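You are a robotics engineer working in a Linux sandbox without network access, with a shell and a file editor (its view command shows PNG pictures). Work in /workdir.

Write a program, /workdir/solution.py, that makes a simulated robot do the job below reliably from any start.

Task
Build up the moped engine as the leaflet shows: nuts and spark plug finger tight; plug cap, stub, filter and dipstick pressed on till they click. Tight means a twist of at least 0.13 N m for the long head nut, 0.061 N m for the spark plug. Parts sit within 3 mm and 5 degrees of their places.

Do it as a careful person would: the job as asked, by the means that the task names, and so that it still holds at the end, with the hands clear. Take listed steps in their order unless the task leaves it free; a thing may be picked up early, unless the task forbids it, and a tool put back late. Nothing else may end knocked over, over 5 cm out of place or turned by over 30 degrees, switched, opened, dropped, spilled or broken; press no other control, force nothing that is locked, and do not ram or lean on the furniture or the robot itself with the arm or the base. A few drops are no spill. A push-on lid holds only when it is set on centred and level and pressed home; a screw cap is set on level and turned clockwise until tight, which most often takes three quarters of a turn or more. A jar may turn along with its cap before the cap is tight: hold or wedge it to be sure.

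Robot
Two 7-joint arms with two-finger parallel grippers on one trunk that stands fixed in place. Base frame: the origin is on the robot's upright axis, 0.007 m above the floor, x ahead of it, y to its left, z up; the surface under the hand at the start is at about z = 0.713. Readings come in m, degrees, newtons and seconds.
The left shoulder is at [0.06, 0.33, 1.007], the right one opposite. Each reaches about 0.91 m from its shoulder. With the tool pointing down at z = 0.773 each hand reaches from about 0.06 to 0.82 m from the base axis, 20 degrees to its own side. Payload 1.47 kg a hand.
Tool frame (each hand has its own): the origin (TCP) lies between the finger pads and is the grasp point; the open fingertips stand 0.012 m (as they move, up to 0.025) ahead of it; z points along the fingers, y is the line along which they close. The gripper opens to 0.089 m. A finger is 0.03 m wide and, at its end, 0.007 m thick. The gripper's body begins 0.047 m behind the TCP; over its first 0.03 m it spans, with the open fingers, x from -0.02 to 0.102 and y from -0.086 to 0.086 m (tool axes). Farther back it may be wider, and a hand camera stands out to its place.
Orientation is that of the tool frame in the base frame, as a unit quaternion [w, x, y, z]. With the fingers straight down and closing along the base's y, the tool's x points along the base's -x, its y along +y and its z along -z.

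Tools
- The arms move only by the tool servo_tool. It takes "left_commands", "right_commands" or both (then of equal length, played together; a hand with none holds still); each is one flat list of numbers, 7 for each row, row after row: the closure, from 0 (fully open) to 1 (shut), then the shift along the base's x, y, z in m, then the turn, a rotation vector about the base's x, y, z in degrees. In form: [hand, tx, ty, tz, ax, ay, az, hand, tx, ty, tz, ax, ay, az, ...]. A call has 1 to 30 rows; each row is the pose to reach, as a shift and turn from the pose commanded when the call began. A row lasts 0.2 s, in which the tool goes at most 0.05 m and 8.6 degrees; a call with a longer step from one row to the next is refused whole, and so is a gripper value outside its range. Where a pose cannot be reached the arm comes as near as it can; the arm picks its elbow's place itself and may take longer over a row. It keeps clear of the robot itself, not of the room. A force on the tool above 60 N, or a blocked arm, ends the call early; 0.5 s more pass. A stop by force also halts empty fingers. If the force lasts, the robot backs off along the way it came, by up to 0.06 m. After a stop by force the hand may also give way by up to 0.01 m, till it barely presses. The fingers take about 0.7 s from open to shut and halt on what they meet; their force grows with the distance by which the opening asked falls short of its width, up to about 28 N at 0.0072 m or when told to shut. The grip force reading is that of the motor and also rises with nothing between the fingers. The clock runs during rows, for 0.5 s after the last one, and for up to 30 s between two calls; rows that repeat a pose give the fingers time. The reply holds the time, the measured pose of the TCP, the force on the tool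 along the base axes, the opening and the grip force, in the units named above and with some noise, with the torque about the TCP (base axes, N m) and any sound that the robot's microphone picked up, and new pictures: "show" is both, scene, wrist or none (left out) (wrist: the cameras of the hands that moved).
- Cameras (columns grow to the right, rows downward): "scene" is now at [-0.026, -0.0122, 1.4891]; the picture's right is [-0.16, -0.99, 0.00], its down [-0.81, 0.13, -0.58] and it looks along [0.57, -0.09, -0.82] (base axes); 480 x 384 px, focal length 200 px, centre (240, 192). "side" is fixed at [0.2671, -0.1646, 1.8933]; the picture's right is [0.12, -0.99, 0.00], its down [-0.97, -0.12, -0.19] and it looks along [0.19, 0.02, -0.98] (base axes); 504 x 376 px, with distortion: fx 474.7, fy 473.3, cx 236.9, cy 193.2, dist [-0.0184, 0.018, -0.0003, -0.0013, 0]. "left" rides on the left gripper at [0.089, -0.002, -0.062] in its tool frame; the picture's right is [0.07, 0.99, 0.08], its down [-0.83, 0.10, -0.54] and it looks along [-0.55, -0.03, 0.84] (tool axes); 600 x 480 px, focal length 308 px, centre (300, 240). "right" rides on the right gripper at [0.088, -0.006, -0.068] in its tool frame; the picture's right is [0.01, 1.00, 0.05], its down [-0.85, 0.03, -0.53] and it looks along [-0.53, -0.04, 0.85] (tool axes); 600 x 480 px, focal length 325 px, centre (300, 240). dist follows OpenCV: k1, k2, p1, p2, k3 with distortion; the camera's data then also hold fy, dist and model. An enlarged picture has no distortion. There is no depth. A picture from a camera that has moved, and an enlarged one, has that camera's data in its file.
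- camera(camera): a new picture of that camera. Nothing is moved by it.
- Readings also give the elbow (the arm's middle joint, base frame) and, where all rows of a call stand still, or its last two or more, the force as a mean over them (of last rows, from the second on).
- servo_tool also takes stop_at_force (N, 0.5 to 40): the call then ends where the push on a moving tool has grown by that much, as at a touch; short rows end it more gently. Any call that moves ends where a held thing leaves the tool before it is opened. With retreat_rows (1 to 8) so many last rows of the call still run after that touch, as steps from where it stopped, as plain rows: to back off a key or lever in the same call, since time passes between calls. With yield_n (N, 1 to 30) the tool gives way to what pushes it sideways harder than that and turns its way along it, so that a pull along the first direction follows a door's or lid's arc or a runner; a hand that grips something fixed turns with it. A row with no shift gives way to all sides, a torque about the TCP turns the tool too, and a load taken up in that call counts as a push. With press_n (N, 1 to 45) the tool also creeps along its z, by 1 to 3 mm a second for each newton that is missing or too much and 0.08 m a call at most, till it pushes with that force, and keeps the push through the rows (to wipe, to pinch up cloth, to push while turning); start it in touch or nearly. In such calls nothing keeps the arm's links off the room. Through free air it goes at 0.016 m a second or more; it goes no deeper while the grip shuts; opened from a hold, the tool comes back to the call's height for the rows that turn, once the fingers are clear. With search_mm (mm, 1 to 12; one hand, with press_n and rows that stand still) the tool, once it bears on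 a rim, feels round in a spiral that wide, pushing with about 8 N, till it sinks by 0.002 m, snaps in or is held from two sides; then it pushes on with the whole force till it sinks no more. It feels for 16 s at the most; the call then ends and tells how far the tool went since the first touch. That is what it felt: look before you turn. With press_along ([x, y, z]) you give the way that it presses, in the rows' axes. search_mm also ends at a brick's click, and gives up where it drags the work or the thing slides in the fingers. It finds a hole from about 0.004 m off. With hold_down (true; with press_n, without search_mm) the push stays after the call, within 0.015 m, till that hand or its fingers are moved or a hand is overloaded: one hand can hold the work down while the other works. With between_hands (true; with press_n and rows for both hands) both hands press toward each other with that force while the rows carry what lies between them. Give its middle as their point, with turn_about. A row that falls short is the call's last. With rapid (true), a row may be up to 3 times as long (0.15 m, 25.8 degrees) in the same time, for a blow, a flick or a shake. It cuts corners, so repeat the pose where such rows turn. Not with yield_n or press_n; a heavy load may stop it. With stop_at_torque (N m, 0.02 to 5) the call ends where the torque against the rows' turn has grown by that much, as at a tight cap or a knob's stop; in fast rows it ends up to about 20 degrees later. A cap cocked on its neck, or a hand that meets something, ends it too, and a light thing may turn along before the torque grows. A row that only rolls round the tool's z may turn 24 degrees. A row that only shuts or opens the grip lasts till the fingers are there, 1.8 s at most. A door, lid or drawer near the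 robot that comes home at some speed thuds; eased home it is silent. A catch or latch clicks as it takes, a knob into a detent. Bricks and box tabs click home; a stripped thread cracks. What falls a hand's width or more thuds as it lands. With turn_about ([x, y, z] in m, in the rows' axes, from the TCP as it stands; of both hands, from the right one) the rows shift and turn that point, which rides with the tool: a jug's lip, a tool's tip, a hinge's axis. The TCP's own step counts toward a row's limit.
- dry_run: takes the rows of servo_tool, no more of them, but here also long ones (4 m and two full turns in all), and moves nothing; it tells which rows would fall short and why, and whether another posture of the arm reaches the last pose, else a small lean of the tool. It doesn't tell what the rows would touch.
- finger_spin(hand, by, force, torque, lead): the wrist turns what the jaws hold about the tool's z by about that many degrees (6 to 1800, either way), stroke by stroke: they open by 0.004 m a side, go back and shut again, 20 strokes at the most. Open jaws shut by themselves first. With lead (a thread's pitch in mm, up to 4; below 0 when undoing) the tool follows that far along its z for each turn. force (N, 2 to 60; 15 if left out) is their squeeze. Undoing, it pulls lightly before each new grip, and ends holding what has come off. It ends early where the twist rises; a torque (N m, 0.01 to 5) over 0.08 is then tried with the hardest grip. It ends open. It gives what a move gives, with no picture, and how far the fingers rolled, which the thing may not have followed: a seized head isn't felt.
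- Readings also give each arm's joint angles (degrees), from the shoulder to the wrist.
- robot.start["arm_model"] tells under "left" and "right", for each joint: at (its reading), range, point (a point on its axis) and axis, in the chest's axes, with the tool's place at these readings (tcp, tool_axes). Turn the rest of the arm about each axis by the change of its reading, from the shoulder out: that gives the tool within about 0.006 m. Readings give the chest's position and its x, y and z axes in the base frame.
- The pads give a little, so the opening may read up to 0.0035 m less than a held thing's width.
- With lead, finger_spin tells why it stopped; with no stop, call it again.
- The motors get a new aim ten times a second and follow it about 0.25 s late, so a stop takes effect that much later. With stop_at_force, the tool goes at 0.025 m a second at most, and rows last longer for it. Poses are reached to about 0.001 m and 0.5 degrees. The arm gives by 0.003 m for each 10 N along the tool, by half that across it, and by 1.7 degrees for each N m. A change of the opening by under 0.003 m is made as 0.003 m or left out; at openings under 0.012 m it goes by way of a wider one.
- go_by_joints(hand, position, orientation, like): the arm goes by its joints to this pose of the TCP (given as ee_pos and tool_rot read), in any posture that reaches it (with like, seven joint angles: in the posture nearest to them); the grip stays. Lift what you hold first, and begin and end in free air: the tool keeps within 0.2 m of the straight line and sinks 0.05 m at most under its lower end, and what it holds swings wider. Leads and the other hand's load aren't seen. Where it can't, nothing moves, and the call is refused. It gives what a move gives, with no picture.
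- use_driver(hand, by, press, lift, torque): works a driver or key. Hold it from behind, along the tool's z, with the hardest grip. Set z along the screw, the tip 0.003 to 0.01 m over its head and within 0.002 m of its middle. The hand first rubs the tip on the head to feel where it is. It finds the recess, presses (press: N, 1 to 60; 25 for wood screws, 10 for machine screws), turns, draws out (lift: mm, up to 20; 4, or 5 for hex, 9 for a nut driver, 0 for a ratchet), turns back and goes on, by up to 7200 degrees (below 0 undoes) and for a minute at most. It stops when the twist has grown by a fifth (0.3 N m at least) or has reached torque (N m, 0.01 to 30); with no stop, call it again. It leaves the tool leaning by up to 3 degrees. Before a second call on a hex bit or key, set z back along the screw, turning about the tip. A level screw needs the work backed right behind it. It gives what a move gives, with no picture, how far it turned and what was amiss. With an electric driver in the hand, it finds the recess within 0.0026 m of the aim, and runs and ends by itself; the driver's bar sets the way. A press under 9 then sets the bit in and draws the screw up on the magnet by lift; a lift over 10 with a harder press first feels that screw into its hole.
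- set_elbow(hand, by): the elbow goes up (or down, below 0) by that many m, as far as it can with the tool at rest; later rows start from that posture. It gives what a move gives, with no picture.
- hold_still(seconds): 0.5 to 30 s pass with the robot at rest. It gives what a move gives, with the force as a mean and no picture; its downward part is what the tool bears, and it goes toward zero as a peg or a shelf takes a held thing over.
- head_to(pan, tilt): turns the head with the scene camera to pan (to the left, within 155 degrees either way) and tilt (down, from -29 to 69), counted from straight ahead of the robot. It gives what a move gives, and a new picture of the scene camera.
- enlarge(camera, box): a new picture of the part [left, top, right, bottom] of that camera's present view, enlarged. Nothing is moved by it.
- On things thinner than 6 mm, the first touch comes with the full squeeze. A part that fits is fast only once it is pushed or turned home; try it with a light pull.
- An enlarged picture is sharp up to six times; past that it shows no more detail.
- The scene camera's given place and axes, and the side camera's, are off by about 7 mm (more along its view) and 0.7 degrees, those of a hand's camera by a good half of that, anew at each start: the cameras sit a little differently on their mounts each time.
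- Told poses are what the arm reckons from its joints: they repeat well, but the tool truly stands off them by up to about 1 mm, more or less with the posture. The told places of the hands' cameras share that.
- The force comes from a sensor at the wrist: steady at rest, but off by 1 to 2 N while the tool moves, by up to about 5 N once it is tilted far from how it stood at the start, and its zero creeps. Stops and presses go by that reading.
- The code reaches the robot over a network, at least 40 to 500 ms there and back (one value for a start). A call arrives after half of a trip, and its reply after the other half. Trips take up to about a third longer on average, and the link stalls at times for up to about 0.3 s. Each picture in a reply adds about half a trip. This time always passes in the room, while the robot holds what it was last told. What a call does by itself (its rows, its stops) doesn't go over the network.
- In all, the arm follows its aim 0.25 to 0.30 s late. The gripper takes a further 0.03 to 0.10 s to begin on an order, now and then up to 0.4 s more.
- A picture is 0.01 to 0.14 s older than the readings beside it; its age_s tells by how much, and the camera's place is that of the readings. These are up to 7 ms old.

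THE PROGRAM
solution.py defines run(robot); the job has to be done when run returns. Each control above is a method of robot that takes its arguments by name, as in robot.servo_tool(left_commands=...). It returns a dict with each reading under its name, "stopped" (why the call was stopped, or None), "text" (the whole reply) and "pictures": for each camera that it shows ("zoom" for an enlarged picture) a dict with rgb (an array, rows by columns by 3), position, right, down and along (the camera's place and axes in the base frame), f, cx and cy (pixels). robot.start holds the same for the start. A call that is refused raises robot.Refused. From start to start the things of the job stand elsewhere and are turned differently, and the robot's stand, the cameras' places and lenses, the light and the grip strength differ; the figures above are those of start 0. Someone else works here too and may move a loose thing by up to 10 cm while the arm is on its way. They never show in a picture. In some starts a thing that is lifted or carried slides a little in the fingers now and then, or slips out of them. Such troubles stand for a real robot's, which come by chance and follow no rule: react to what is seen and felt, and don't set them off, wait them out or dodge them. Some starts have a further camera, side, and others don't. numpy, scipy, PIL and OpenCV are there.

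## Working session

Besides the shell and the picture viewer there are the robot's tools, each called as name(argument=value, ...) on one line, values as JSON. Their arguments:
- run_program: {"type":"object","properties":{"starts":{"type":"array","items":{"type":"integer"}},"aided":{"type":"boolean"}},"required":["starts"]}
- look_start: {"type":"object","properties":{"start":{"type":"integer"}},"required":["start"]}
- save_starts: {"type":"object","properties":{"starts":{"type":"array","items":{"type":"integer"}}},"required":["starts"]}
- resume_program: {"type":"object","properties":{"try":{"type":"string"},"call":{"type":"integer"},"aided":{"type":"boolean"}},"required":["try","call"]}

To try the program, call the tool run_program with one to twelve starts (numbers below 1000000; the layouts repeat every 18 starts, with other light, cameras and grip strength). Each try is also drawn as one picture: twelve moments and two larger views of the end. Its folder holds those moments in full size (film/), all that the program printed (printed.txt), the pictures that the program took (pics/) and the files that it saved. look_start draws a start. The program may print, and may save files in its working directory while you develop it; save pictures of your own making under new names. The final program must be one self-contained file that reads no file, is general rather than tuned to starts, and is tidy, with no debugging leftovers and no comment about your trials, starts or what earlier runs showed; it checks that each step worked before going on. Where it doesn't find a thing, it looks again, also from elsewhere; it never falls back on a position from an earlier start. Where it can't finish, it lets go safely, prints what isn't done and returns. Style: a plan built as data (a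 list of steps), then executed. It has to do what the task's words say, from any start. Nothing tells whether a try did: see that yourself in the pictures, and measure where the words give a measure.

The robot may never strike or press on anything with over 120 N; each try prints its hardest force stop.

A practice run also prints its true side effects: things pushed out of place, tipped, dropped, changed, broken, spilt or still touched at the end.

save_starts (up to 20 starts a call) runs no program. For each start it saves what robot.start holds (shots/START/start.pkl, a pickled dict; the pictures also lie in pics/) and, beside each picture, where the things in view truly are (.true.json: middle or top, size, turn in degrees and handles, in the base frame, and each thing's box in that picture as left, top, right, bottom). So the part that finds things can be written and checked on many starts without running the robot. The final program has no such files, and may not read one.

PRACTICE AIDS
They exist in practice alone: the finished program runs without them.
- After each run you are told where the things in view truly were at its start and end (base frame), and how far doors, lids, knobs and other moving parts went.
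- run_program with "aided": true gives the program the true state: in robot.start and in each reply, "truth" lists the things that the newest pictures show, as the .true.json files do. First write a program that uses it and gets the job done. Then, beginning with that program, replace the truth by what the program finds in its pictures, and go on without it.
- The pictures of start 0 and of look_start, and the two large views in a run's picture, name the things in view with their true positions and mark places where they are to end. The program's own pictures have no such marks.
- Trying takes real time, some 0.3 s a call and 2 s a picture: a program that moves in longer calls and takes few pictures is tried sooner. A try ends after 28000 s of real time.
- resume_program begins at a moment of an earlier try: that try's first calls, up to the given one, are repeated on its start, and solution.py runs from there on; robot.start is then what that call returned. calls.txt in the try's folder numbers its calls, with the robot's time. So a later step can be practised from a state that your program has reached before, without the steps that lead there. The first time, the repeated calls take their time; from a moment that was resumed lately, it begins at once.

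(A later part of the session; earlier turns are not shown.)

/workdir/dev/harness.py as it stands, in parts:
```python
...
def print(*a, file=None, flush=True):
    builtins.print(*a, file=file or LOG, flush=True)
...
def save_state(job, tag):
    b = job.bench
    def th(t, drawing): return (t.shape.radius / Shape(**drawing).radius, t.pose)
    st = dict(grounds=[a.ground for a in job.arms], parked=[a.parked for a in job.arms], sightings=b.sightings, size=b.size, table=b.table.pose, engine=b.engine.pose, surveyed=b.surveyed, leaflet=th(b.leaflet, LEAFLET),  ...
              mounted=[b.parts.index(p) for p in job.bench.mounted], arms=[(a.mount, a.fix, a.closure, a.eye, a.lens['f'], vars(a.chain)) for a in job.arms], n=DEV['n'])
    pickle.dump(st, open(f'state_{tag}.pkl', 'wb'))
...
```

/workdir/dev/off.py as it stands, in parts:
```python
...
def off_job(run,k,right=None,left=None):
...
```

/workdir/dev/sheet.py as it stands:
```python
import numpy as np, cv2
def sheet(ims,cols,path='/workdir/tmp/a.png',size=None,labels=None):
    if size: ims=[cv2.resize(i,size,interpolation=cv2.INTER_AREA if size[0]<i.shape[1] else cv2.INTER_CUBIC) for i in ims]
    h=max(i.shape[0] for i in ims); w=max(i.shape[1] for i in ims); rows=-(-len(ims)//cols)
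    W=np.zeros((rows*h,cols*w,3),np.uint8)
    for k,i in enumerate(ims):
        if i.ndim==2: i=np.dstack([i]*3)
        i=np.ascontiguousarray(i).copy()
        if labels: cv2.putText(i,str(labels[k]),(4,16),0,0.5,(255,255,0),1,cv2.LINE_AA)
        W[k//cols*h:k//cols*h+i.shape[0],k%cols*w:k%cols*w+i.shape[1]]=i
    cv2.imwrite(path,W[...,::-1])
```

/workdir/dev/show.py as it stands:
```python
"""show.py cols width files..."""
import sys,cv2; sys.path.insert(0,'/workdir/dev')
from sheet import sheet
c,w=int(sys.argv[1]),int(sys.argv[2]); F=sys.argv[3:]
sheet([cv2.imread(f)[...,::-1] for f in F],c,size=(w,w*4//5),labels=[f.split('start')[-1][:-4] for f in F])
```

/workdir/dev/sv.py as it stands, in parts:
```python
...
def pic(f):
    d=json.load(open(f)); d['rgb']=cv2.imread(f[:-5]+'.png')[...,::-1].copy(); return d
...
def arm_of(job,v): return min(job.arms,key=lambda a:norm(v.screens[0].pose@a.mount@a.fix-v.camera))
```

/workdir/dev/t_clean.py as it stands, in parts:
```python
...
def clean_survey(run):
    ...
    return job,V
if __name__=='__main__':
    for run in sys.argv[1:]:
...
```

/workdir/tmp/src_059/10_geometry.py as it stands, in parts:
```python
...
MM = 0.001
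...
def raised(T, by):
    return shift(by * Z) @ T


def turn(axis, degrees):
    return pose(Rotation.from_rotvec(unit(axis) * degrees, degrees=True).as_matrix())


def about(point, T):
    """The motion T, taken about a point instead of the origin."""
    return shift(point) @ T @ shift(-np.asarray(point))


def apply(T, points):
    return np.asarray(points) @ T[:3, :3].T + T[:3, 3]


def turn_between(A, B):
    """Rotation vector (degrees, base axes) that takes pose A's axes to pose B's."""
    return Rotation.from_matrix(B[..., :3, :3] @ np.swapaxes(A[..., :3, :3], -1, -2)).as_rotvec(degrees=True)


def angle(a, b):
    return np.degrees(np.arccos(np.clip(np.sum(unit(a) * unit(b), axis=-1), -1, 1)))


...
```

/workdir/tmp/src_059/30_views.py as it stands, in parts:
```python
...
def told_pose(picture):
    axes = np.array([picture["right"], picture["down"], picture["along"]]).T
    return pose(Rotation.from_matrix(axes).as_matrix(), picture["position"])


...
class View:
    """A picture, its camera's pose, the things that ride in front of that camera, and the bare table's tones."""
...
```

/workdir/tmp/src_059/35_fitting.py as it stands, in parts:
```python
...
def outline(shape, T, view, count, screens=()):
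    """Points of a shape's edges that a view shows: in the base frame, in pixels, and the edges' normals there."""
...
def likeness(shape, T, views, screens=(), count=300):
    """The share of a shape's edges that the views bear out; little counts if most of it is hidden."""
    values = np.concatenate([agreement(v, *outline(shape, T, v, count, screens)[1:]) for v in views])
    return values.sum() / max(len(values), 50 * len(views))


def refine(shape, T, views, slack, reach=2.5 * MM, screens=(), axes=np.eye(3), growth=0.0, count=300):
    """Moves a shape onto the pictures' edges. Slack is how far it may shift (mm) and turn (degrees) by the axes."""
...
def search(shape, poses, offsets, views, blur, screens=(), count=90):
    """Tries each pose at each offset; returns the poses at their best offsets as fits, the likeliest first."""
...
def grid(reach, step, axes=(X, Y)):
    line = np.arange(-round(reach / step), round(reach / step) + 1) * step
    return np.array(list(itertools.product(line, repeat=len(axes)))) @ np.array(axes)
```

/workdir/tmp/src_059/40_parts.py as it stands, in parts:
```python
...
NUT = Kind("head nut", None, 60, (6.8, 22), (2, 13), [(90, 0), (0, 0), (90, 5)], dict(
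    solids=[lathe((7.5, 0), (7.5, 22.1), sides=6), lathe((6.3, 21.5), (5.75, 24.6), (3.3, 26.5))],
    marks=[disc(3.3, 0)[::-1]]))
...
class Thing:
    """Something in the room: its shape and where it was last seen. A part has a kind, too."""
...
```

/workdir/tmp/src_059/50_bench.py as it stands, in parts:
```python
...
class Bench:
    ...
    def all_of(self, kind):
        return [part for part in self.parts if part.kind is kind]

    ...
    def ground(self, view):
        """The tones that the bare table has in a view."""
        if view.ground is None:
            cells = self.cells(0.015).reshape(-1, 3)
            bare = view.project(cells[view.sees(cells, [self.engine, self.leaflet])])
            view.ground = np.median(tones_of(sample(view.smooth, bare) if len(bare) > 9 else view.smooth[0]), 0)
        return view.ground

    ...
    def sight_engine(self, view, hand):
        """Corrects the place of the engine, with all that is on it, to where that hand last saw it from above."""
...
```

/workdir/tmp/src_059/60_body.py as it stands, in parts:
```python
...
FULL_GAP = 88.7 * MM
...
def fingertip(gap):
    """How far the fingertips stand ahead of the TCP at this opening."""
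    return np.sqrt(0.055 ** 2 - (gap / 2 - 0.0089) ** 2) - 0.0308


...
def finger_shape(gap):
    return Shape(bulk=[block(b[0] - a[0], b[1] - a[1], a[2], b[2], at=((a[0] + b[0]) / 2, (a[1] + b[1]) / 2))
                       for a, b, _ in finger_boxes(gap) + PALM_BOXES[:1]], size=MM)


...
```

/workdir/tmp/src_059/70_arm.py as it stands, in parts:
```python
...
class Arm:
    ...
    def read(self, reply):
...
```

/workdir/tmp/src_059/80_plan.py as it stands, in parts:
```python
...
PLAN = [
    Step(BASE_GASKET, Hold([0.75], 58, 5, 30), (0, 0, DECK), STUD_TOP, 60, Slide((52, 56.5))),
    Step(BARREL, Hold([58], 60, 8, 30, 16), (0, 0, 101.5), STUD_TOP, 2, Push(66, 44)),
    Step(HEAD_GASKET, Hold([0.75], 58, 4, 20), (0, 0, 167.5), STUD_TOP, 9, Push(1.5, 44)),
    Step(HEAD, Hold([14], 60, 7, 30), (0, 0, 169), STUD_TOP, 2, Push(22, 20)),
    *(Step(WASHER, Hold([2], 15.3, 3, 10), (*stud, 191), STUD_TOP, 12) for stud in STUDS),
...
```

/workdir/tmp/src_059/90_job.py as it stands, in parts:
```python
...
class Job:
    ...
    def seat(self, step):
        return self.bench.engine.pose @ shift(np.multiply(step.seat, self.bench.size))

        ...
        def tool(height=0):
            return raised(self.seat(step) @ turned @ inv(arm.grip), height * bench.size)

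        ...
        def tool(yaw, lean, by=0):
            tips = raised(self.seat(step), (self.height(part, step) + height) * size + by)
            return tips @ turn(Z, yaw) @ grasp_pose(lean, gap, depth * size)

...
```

View /workdir/tmp/a.png

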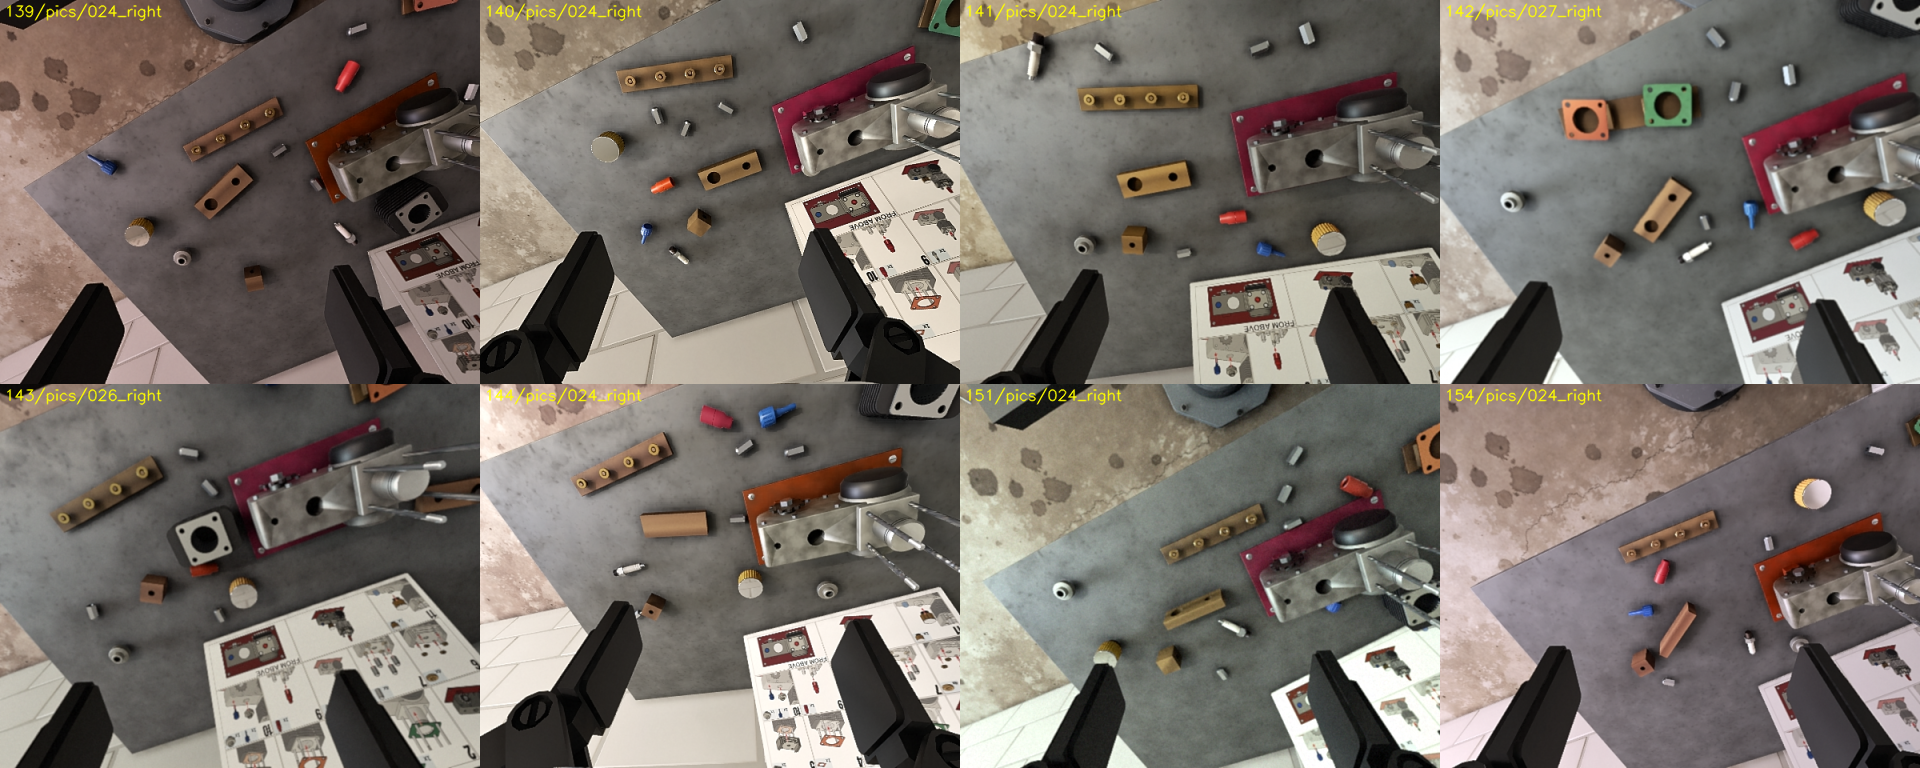

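```bash
cd /workdir && P=runs/060_start139/pics; python dev/show.py 5 384 $(for k in 504 516 517 521 524 525 529 535 538 541 544 551 567 570 573; do echo $P/${k}_zoom.png; done); cp tmp/a.png tmp/b.png; P=runs/060_start141/pics; python dev/show.py 6 320 $(for k in 309 343 346 351 354 357 412 417 420 423 437 440 444 448 452 459 462 465 468 484 488 492 496 500 504 508 512 515 518 521 530 533 537 547 550 553 608 611 614 618 637 640 643 646 665 668 671 674 686 689 693 696 699 705 708 711 714 727 730 733; do echo $P/${k}_zoom.png; done)
```

```text
(no output)
```

View /workdir/tmp/b.png

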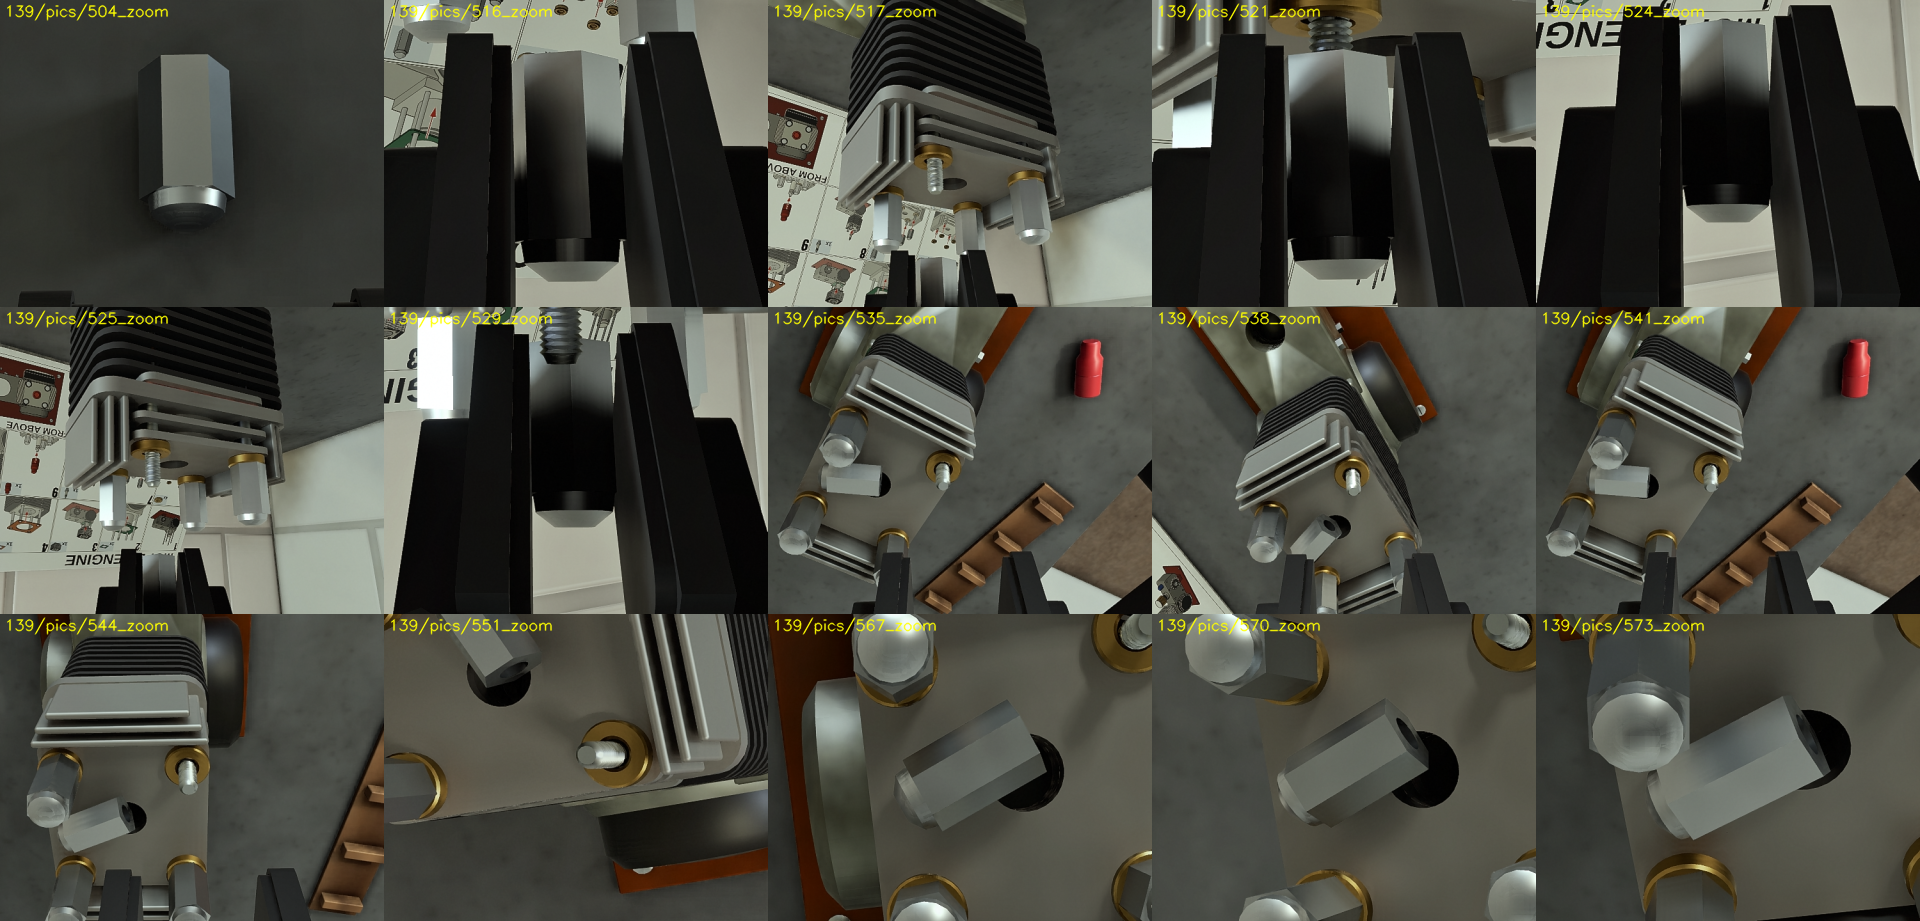

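View /workdir/tmp/a.png

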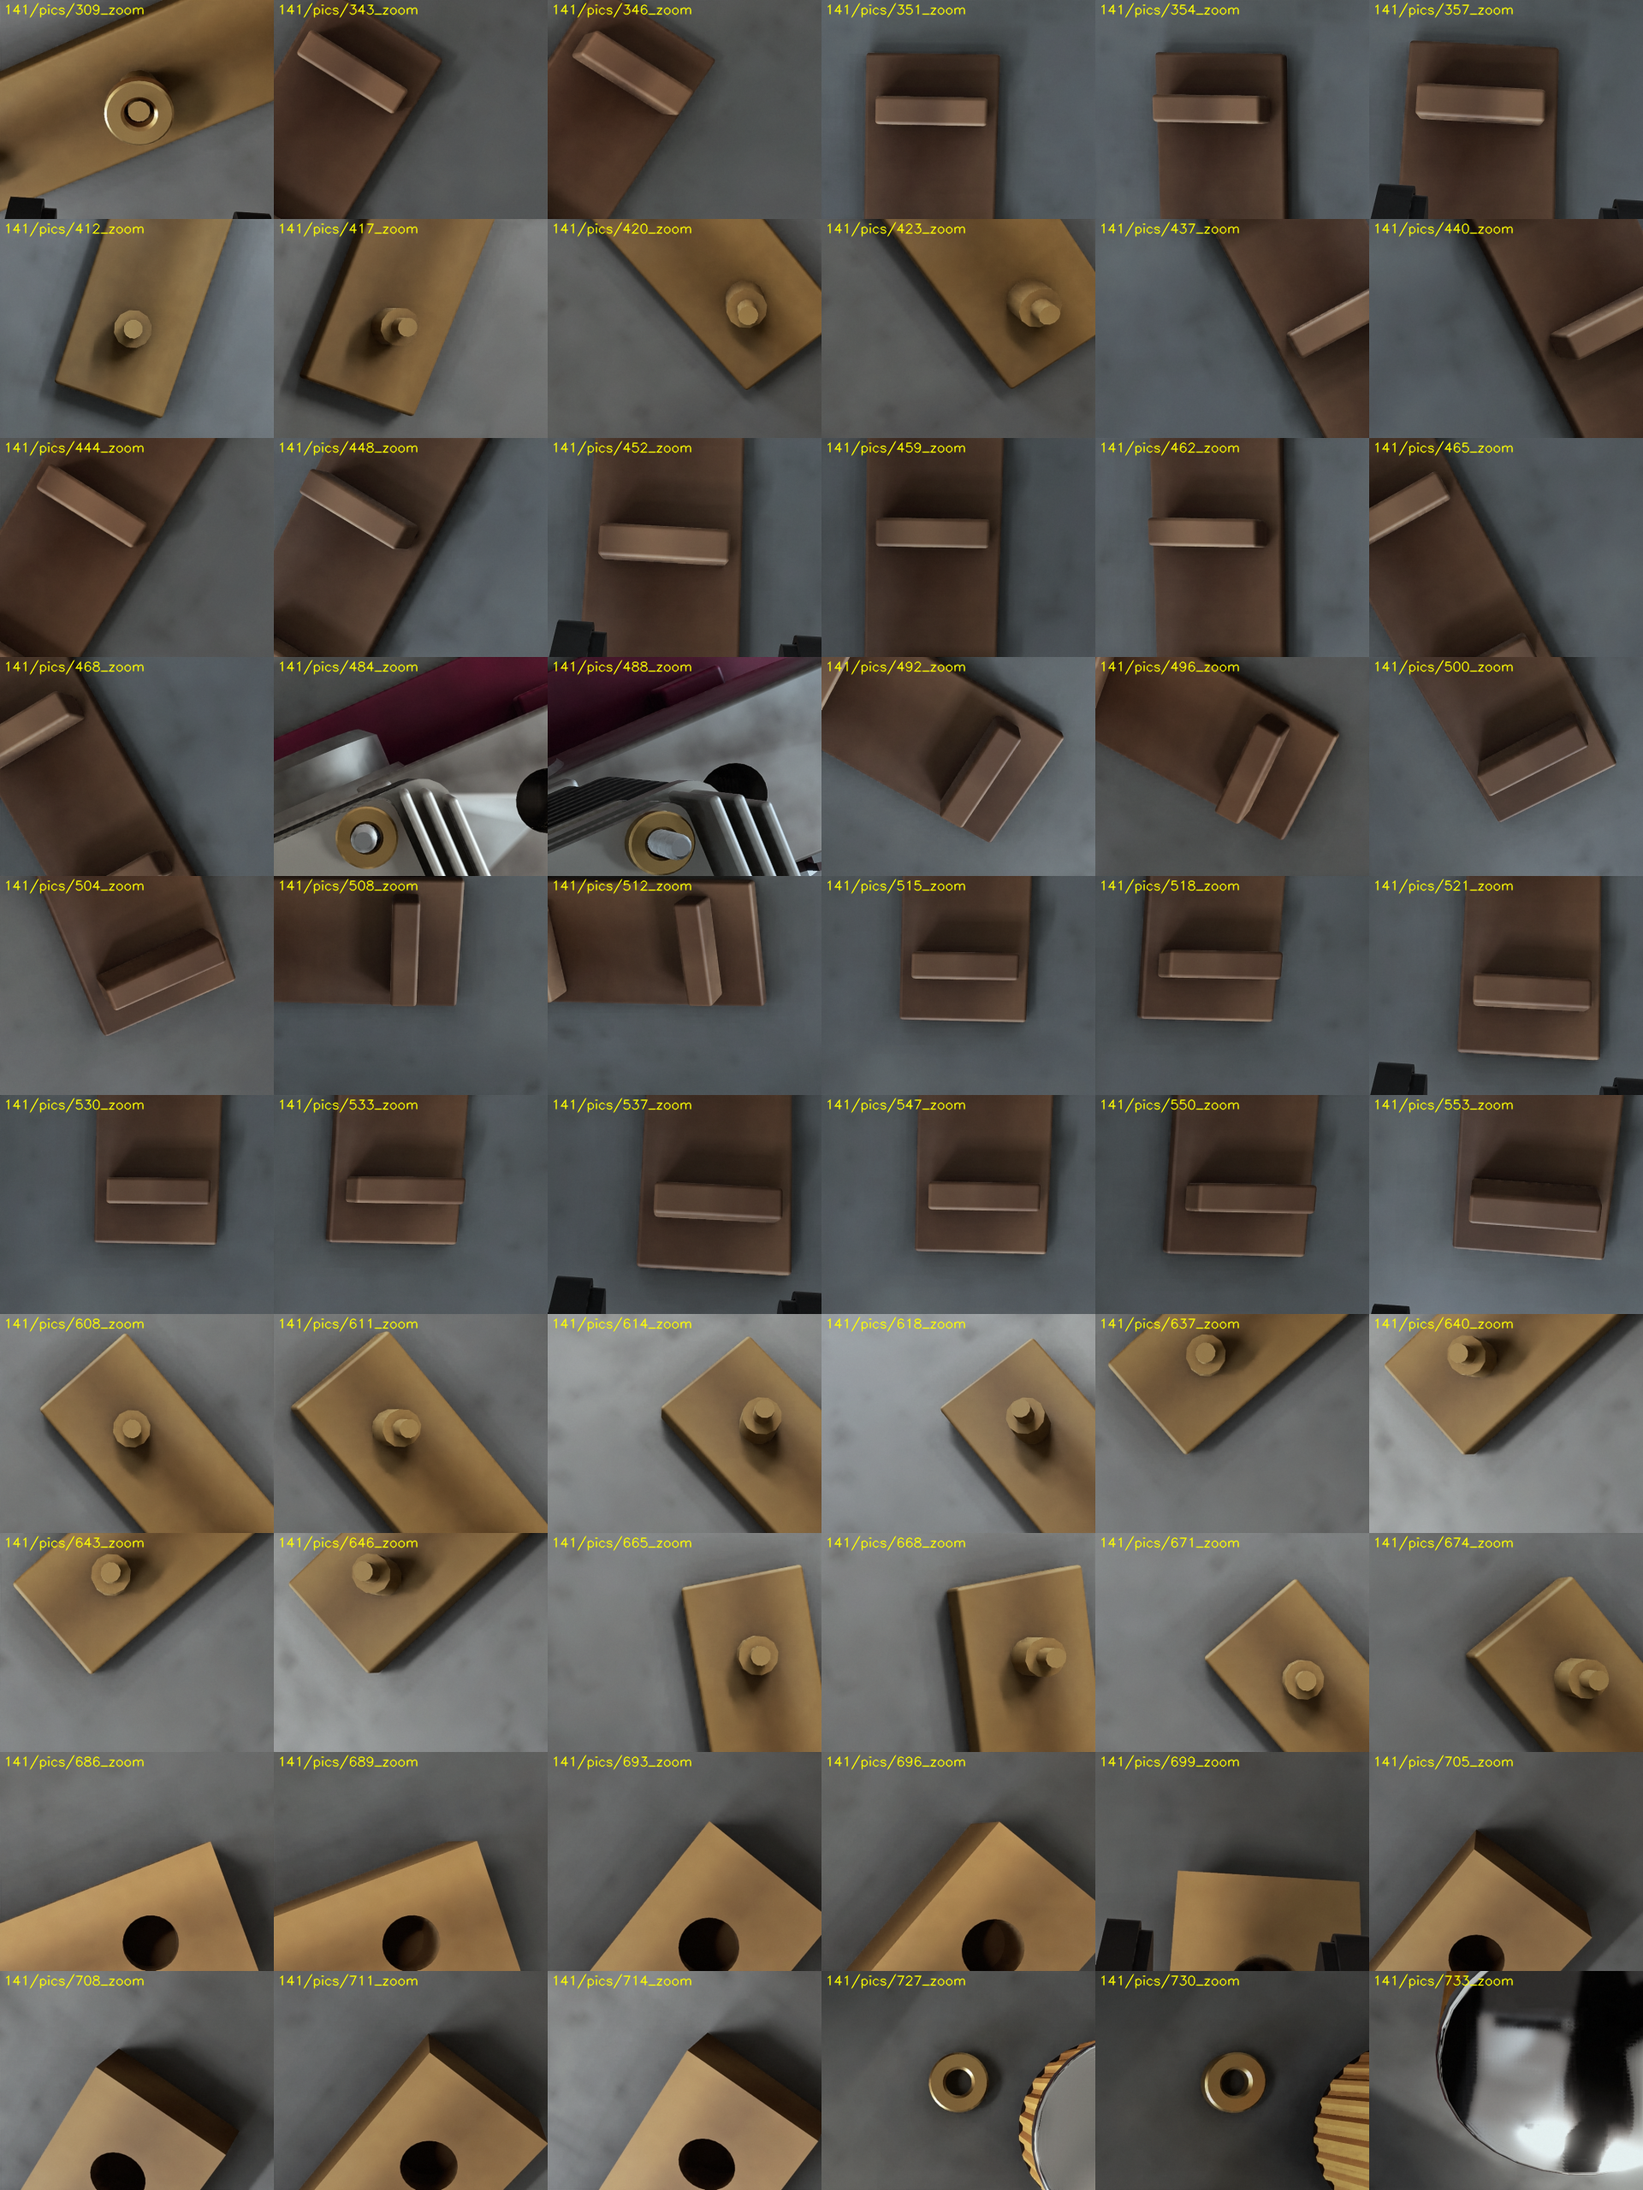

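save_starts(starts=[139,140,141,142,143,154])

```text
shots/139: start.pkl, pics/000_scene.true.json, pics/000_right.true.json, pics/000_left.true.json, pics/000_side.true.json
shots/140: start.pkl, pics/000_scene.true.json, pics/000_right.true.json, pics/000_left.true.json, pics/000_side.true.json
shots/141: start.pkl, pics/000_scene.true.json, pics/000_right.true.json, pics/000_left.true.json, pics/000_side.true.json
shots/142: start.pkl, pics/000_scene.true.json, pics/000_right.true.json, pics/000_left.true.json, pics/000_side.true.json
shots/143: start.pkl, pics/000_scene.true.json, pics/000_right.true.json, pics/000_left.true.json, pics/000_side.true.json
shots/154: start.pkl, pics/000_scene.true.json, pics/000_right.true.json, pics/000_left.true.json, pics/000_side.true.json
```

```bash
cd /workdir && cat src/70_arm.py
```

```text
# ---------------------------------------------------------------- moving an arm

OPENING, SQUEEZE = 9 * MM, 12 * MM
FULL_PUSH = 45
LET_SLIP = "left the tool"
CHANCE = np.random.default_rng(0)


class Slipped(Trouble):
    """What the hand held has left it."""


class Refusal(Trouble):
    """The robot would not do as it was asked."""


def between(A, B, share):
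    """The pose that far along the straight way from A to B."""
    change = Rotation.from_rotvec(share * turn_between(A, B), degrees=True).as_matrix()
    return pose(change @ A[:3, :3], A[:3, 3] + share * (B - A)[:3, 3])


def shortest_path(nodes, is_free):
    """The postures that lead from the first node to the second along free edges, if there are any."""
    lengths = abs(nodes[:, None] - nodes).max(2) + 0.2 * norm(nodes[:, None] - nodes, axis=2) + 40
    free, path = set(), [0]
    while path[-1] != 1:
        a, b = path[-1], dijkstra(lengths, indices=1, return_predecessors=True)[1][path[-1]]
        if b < 0:
            return []
        if (a, b) in free or is_free(np.linspace(nodes[a], nodes[b], int(lengths[a, b] / 5))):
            free.add((a, b))
            path.append(b)
        else:
            lengths[a, b] = lengths[b, a] = np.inf
            path = [0]
    return list(nodes[path[1:]])


def closure(gap):
    return float(np.clip(1 - gap / FULL_GAP, 0, 1))


class Arm:
    """One arm with its hand and camera: what it last read, and the ways to move it."""

    def __init__(self, robot, bench, name):
        self.robot, self.bench, self.name, self.side = robot, bench, name, 1 if name == "left" else -1
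        start = robot.start
        self.chain = Chain(start["arm_model"][name], pose(np.transpose(start["chest axes"]), start["chest position"]))
        self.read(start)
        self.lens = start["pictures"][name]
        self.mounts, self.fix = [inv(self.tool) @ told_pose(self.lens)], np.eye(4)
        self.eye = tuple(self.mounts[0][:3, 3])
        self.aim, self.closure, self.parked = self.tool, closure(self.gap), self.bulk()
        self.held = self.grip = self.held_width = self.other = self.ground = None

    def read(self, reply):
        self.joints, self.force, self.torque, self.gap, (w, x, y, z), position = (
            np.array(reply[f"{self.name}_{key}"])[()]
            for key in ("joint angles", "wrist_force", "torque", "finger_gap", "tool_rot", "ee_pos"))
        self.force = np.array(reply.get(f"{self.name}_mean force", self.force))
        self.tool = pose(Rotation.from_quat([x, y, z, w]).as_matrix(), position)
        for sound in re.findall("click|snap|pop", str(reply.get("heard"))):
            self.bench.clicked = sound != "pop"

    def call(self, control, aim=None, **arguments):
        """Runs a control and tells why it stopped early, if it did. Keeps track of the aim and of what is held."""
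        try:
            reply = getattr(self.robot, control)(**arguments)
        except self.robot.Refused as refusal:
            raise Refusal(f"the {self.name} arm refused: {refusal}")
        self.read(reply)
        stopped = reply["stopped"] or ""
        if LET_SLIP in stopped:
            self.read(self.robot.hold_still(seconds=0.5))
        arrived = aim is not None and not stopped and norm((aim - self.tool)[:3, 3]) < 2 * MM
        self.aim = between(aim, self.tool, 0.4) if arrived else self.tool
        if self.held:
            self.held.pose = self.tool @ self.grip
            if self.gap < self.held_width - 5 * MM:
                part, self.held = self.held, None
                part.pose = raised(part.pose, self.bench.height - part.bottom)
                raise Slipped(f"the {part.kind.name} slipped out")
        return stopped

    # ---- looking

    @property
    def mount(self):
        """The camera's told pose in the tool frame."""
        mounts = np.array(self.mounts)
        return pose(Rotation.from_matrix(mounts[:, :3, :3]).mean().as_matrix(), mounts[:, :3, 3].mean(0))

    def adjust(self, views, correction):
        """Corrects the camera's pose, for these views and all later ones."""
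        self.fix = self.fix @ correction
        for view in views:
            view.camera = view.camera @ correction

    def look(self, points=None):
        """A view from where the hand is: the whole picture, or as much of it as shows the points."""
        if points is None:
            picture = self.robot.camera(camera=self.name)["pictures"][self.name]
        else:
            whole = View(self.lens, self.tool @ self.mount @ self.fix)
            pixels = whole.project(points)
            half = whole.size * np.clip((np.ptp(pixels, axis=0) / whole.size).max(), 0.2, 1) / 2
            middle = ((pixels.min(0) + pixels.max(0)) / 2).clip(half, whole.size - half)
            box = np.r_[middle - half, middle + half].round(2).tolist()
            picture = self.robot.enlarge(camera=self.name, box=box)["pictures"]["zoom"]
        self.mounts.append(inv(self.tool) @ told_pose(picture))
        self.tool = told_pose(picture) @ inv(self.mount)
        fingers = Thing(finger_shape(self.gap), self.tool)
        return View(picture, told_pose(picture) @ self.fix, [fingers], None if points is None else self.ground)

    # ---- room to move

    def hand(self, gap, part=None, grip=None):
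        """The hand, with a part in it, as balls in the tool frame."""
        group = hand_balls(round(gap, 4), self.eye)
        if part is None:
            return group
        load = balls(part.shape.corners.min(0) / MM, part.shape.corners.max(0) / MM + 8 * Z, 4)
        return np.r_[group, carried(grip[None], load)[0]]

    def bulk(self):
        """The arm with its hand, as it stands, as a few balls."""
        return np.r_[self.chain.links(self.joints[None])[0, :, :4], [[*apply(self.tool, -0.07 * Z), 0.11]]]

    def link_crowding(self, joints):
        """How near the arm's links come to the room and to the other, parked arm, for each link in each posture."""
        links, others = self.chain.links(joints), self.other.parked
        gaps = norm(links[:, :, None, :3] - others[:, :3], axis=3) - others[:, 3] - links[:, :, None, 3]
        return np.maximum(self.bench.crowding(links, [self.held]), 1 - gaps.min(2) / 0.15)

    def postures(self, ways):
        """For each way, a list of tool poses, the easiest joint angles to begin it in, and how hard it is then."""
        ways = np.array(ways)
        index, first = self.chain.postures(ways[:, 0])
        joints, hardness = first, np.zeros(len(index))
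        for k in range(ways.shape[1] if len(index) else 0):
            joints, reached = self.chain.solve(ways[index, k], joints)
            hardness = np.max([hardness, self.chain.strain(joints), self.link_crowding(joints).max(1), ~reached], 0)
        cost = np.where(hardness < 0.8, hardness ** 2, np.inf)
        cost += abs(first[:, 2]) / 500 + abs(first[:, 4]) / 1000 + abs(first - self.joints).max(1, initial=0) / 1500
        chosen, costs = np.zeros((len(ways), 7)), np.full(len(ways), np.inf)
        order = np.argsort(-cost)
        chosen[index[order]], costs[index[order]] = first[order], cost[order]
        return chosen, costs

    def costs(self, ways, gap, but=()):
        """How awkward each of the ways is for the hand, so far open, and for the arm; infinite if impossible."""
        ways, hand = np.array(ways), self.hand(gap)
        costs, live = np.zeros(len(ways)), np.arange(len(ways))
        for poses in ways.transpose(1, 0, 2, 3)[::-1]:
            costs[live] = np.maximum(costs[live], self.bench.crowding(carried(poses[live], hand), but).max(1))
            live = live[costs[live] < 0.85]
        total = np.full(len(ways), np.inf)
        if len(live):
            total[live] = costs[live] ** 2 + self.postures(ways[live])[1]
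        return total

    def lifted(self, joints):
        """Postures with the hand higher than in this one, and nearer to the shoulder where it has to be."""
        T = self.chain.forward(joints[None])[0][0]
        inward = unit((self.chain.shoulder - T[:3, 3]) * (1, 1, 0))
        found = []
        for rise in (0.06, 0.16, max(0.22, self.bench.height + 0.4 - T[2, 3])):
            targets = np.array([shift(rise * Z + by * inward) @ T for by in (0, 0.04, 0.1, 0.18, -0.08)])
            options, reached = self.chain.solve(targets, np.tile(joints, (len(targets), 1)), swivel=0)
            found += list(options[reached & (self.chain.strain(options) < 0.75)][:1])
        return found

    def route(self, goal):
        """Postures that lead to the goal through free air, with as much room as can be had."""
        hand = self.hand(self.gap, self.held, self.grip).copy()
        hand[:, 4] = 50 * MM

        def crowding(joints):
            poses = self.chain.forward(joints)[0]
            return np.c_[self.link_crowding(joints), self.bench.crowding(carried(poses, hand), [self.held]).max(1)]

        ends = np.array([self.joints, goal])
        near, far = map(self.lifted, ends)
        nodes = [*ends, *near, *far]
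        for one, other in itertools.permutations(near[-1:] + far[-1:], 2):
            nodes += [np.r_[one[:4], other[4:]], np.r_[other[0], one[1:]]]
        for end, swing in itertools.product(ends, (*ends[:, 0], 25, 50)):
            nodes.append(np.r_[swing, -30, 0, 115, end[4:]])
        at_ends = crowding(ends)
        for tolerable in (0.5, 0.6, 0.7) if at_ends[1].max() < 0.97 else ():
            allowed = np.maximum(at_ends.max(0) + 0.02, tolerable)
            path = shortest_path(np.array(nodes), lambda steps: (crowding(steps) <= allowed).all())
            if path:
                return path
            for end in ends:
                beside = end + CHANCE.normal(0, 15, (80, 7))
                beside = beside[self.chain.strain(beside) < 0.75]
                nodes += list(beside[np.argsort(crowding(beside).max(1) + crowding((beside + end) / 2).max(1))[:5]])
        raise Trouble(f"the {self.name} arm has no free way")

    # ---- moves

    def swing(self, goal, splits=4):
        """Goes to a posture by the joints; in halves if that is refused or the tool would stray far on the way."""
        poses = self.chain.forward(np.linspace(self.joints, goal, 15))[0]
        places = poses[:, :3, 3]
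        if (norm(places - np.linspace(places[0], places[-1], 15), axis=1).max() < 0.16
                and places[:, 2].min() > places[[0, -1], 2].min() - 0.035):
            x, y, z, w = Rotation.from_matrix(poses[-1, :3, :3]).as_quat().tolist()
            with suppress(Refusal):
                stopped = self.call("go_by_joints", poses[-1], hand=self.name, position=places[-1].tolist(),
                                    orientation=[w, x, y, z], like=goal.tolist())
                if LET_SLIP not in stopped:
                    return self.check(stopped)
        if not splits:
            raise Trouble(f"the {self.name} arm found no way")
        self.swing((self.joints + goal) / 2, splits - 1)
        self.swing(goal, splits - 1)

    def travel(self, *way):
        """Goes through free air to the first of these poses, in a posture that suits the later ones too."""
        (goal,), (cost,) = self.postures([way])
        if np.isinf(cost):
            raise Trouble(f"the place is out of the {self.name} arm's reach")
        for joints in self.route(goal):
            self.swing(joints)

    def park(self):
        ways = [[shift(0.24, y * self.side, 1.15) @ turn(Z, 180) @ DOWN] for y in (0.32, 0.27, 0.22, 0.17)]
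        if all(norm(way[0] - self.tool) > 0.05 for way in ways):
            self.travel(*ways[np.argmin(self.postures(ways)[1] + 0.4 * np.arange(4))])
        self.parked = self.bulk()

    def check(self, stopped):
        if stopped:
            raise Trouble(f"the {self.name} arm {stopped}")

    def servo(self, poses, **options):
        rows = [[self.closure, *(T - self.aim)[:3, 3], *turn_between(self.aim, T)] for T in poses]
        options[f"{self.name}_commands"] = np.ravel(rows).round(5).tolist()
        return self.call("servo_tool", poses[-1], **options)

    def straight(self, goal, speed, **options):
        """Goes straight to a pose, and on past a stop for a lost thing if nothing has been lost."""
        for _ in range(3):
            rows = max(norm((goal - self.aim)[:3, 3]) / (0.2 * speed), norm(turn_between(self.aim, goal)) / 7, 1)
            shares = np.linspace(0, 1, min(int(np.ceil(rows)), 30) + 1)[1:]
            stopped = self.servo([between(self.aim, goal, share) for share in shares], **options)
            if LET_SLIP not in stopped:
                break
        return stopped

    def move(self, goal):
        self.check(self.straight(goal, 0.025, stop_at_force=15))

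    def feel(self, goal, force=4, speed=0.025):
        """Goes straight toward a pose, and tells whether something was in the way."""
        return bool(self.straight(goal, speed, stop_at_force=force))

    def bear_down(self, force, rows, aside=0, **options):
        """Steps aside and creeps down till the hand pushes with that force. For more than a full push, rows sink."""
        sink = max(force - FULL_PUSH, 0) * 0.2 * MM * Z
        return self.servo([shift(aside - k * sink) @ self.aim for k in range(rows)], press_n=min(force, FULL_PUSH),
                          press_along=[0, 0, -1], **options)

    def push_till_click(self, most):
        """Pushes down harder and harder, and eases off. The aim leads by as much as the arm gives sideways."""
        start, lead, before = self.tool, 0, 10
        for force in (10, 15, 20, 26, 33, most, 3):
            if force < before or not self.bench.clicked:
                astray = apply(self.tool - start, fingertip(self.gap) * Z) * (1, 1, 0)
                aside = (lead - astray) * force / before - lead
                lead, before = 0 if self.bear_down(force, 9, aside, yield_n=4) else lead + aside, force
                print("   bore", force, (apply(self.tool - start, fingertip(0) * Z) / MM).round(1), self.force.round())  #D

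    def shove(self, home):
        """Pushes down toward a pose, as hard as it takes, and eases off. Tells whether the hand has got there."""
        self.feel(raised(home, -4 * MM), 6, 0.012)
        for force in (12, 20, 28, 36, 45, 45):
            if (self.tool - home)[2, 3] > 1.5 * MM:
                self.bear_down(force, 15, yield_n=2)
                print("  shoved", force, ((self.tool - home)[:3, 3] / MM).round(1))  #D
        self.bear_down(3, 12, yield_n=2)
        print("  eased", ((self.tool - home)[:3, 3] / MM).round(1))  #D
        return abs((self.tool - home)[2, 3]) < 2.8 * MM

    def set_gap(self, gap):
        self.closure = closure(gap)
        self.straight(self.aim, 1)

    def pinch(self, gap):
        """Shuts the fingers while they bear lightly on what is below them."""
        self.bear_down(5, 8)
        self.closure = closure(gap)
        self.bear_down(5, 8)

    def take(self, part):
        self.held, self.grip, self.held_width = part, inv(self.tool) @ part.pose, self.gap

    def release(self):
        self.held = None
        self.set_gap(self.held_width + OPENING)
```

```bash
cd /workdir && python - <<'E'
s=open('/workdir/dev/t_clean.py').read()
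s=s[:s.index("if __name__")]+'''
def clean_job(run):
    f=f'/workdir/runs/{run}/state_c.pkl'
    if not os.path.exists(f):
        job,V=clean_survey(run)
        for a in job.arms: a.ground=np.median([job.bench.ground(v) for v in V if arm_of(job,v) is a],0)
        os.chdir(os.path.dirname(f)); save_state(job,'c'); os.chdir('/workdir/tmp')
    return off_job(run,'c')
def mount_upto(job,n):
    b=job.bench
    for step in PLAN[:n]:
        p=[p for p in b.all_of(step.kind) if p not in b.mounted][0]; p.pose=job.seat(step); b.mounted.append(p)
def view_at(run,job,k,gap=0.06,hand=None):
    f=glob.glob(f'/workdir/runs/{run}/pics/{k:03d}_*.json')[0]; p=pic(f); zoom='zoom' in f
    a=job.arms['left' in (hand or '')+os.path.basename(f)]
    return View(p,told_pose(p)@a.fix,[Thing(finger_shape(gap if zoom else FULL_GAP),told_pose(p)@inv(a.mount))],a.ground if zoom else None)
def draw(v,items,screens=()):
    im=np.ascontiguousarray(v.rgb).copy()
    for (shape,T),col in zip(items,[(0,255,0),(255,0,255),(255,255,0),(0,255,255)]):
        for u,w in outline(shape,T,v,400,screens)[1]: cv2.circle(im,(int(u),int(w)),1,col,-1)
    return im
exec(open('/workdir/dev/sheet.py').read())
'''
open('/workdir/dev/t_clean.py','w').write(s)
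E
cat > tmp/t8.py <<'E'
exec(open('/workdir/dev/t_clean.py').read())
run='060_start139'; job=clean_job(run); b=job.bench; mount_upto(job,11); step=PLAN[11]; shape=b.shape(NUT); gap=0.0143*b.size/MM
b.sight_engine=lambda *a,f=b.sight_engine: f(*a)
note=lambda *a,**k: print(a[0],round(a[2].score,2))
b.sight_engine(view_at(run,job,517,gap),'right')
v=view_at(run,job,516,gap); tool=v.screens[0].pose
T=raised(job.seat(step),12.5*b.size+0.025); 
T=max([T@turn(Z,a) for a in range(0,60,15)],key=lambda T:likeness(shape,T,[v],b.fixtures)); grip=inv(tool)@T; ims=[]; true=None
for k in (516,521,524,529):
    view=view_at(run,job,k,gap); tool=view.screens[0].pose; axes=tool[:3,:3]; P=tool@grip
    screens,pads=b.fixtures,apply(tool,(fingertip(gap)-5*MM)*Z)
    def fit_within(tilts, reach):
        poses = [about(pads, turn(axes[:, 1], by)) @ P for by in tilts]
        rough = search(shape, poses, grid(reach, 0.8 * MM, axes.T[::2]), [view], 0.4 * MM, screens, 200)[0]
        return refine(shape, rough.pose, [view], (1, 0.3, 1, 1, 3, 1), 1.5 * MM, screens, axes)
    fits = [fit_within([0], 0), fit_within([0], 4 * MM), fit_within(range(-21, 22, 3), 10 * MM)]
    print(k,'lean',round(angle(tool[:3,2],-Z)),[(round(f.score,2),((apply(f.pose-P,shape.middle))@axes/MM).round(1),(turn_between(P,f.pose)@axes).round(0)) for f in fits], ((P-job.seat(step))[:3,3]/MM).round(1))
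    fit = fits[np.argmax([fit.score - doubt for fit, doubt in zip(fits, (0, 0.03, 0.07))])]
    if fit.score>.35: grip=inv(tool)@fit.pose
    if true is None: true=grip
    print('   first grip here',round(refine(shape,tool@true,[view],(1, 0.3, 1, 1, 3, 1), 1.5 * MM, screens, axes).score,2), ((tool@true-job.seat(step))[:3,3]/MM).round(1))
    ims.append(draw(view,[(shape,fits[0].pose),(shape,fits[2].pose)],screens))
sheet(ims,2,size=(700,560))
E
OMP_NUM_THREADS=1 timeout 550 python tmp/t8.py
```

```text
engine 0.36
516 lean 38 [(np.float64(0.05), array([-0. ,  0. , -0.2]), array([ 0.,  2., -1.])), (np.float64(0.02), array([ 1.8,  0.1, -2.5]), array([ 1.,  2., -1.])), (np.float64(0.4), array([-0.7,  0.1,  1.8]), array([ 1., 12., -1.]))] [ 0.  -0.  37.1]
   first grip here 0.43 [-0.8 -0.8 36.4]
521 lean 37 [(np.float64(0.37), array([ 0.1, -0.1,  0.1]), array([ 0.,  1., -1.])), (np.float64(0.07), array([3.5, 0.2, 4.5]), array([ 0., -1., -0.])), (np.float64(0.06), array([-1.1,  0.1,  9.9]), array([-0., -1.,  0.]))] [-2.3 -0.2  4.9]
   first grip here 0.37 [-2.3 -0.2  4.9]
524 lean 51 [(np.float64(0.19), array([ 0.1,  0.2, -0.1]), array([ 1., -1., -1.])), (np.float64(0.55), array([-0.9, -0. ,  3.3]), array([-0.,  1.,  0.])), (np.float64(0.55), array([-0.9, -0. ,  3.3]), array([-0.,  1.,  0.]))] [ 7.6  7.2 37.2]
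   first grip here 0.08 [ 7.6  7.5 37.4]
529 lean 52 [(np.float64(0.32), array([-0.4, -0.2,  0.1]), array([ 0., -1.,  0.])), (np.float64(0.29), array([0.5, 0.1, 3.7]), array([-0.,  0.,  0.])), (np.float64(0.17), array([-4.6, -0.4, 10.3]), array([ 0.,  0., -0.]))] [15.3 11.6  8.2]
   first grip here -0.08 [12.7 10.5  9.8]
```

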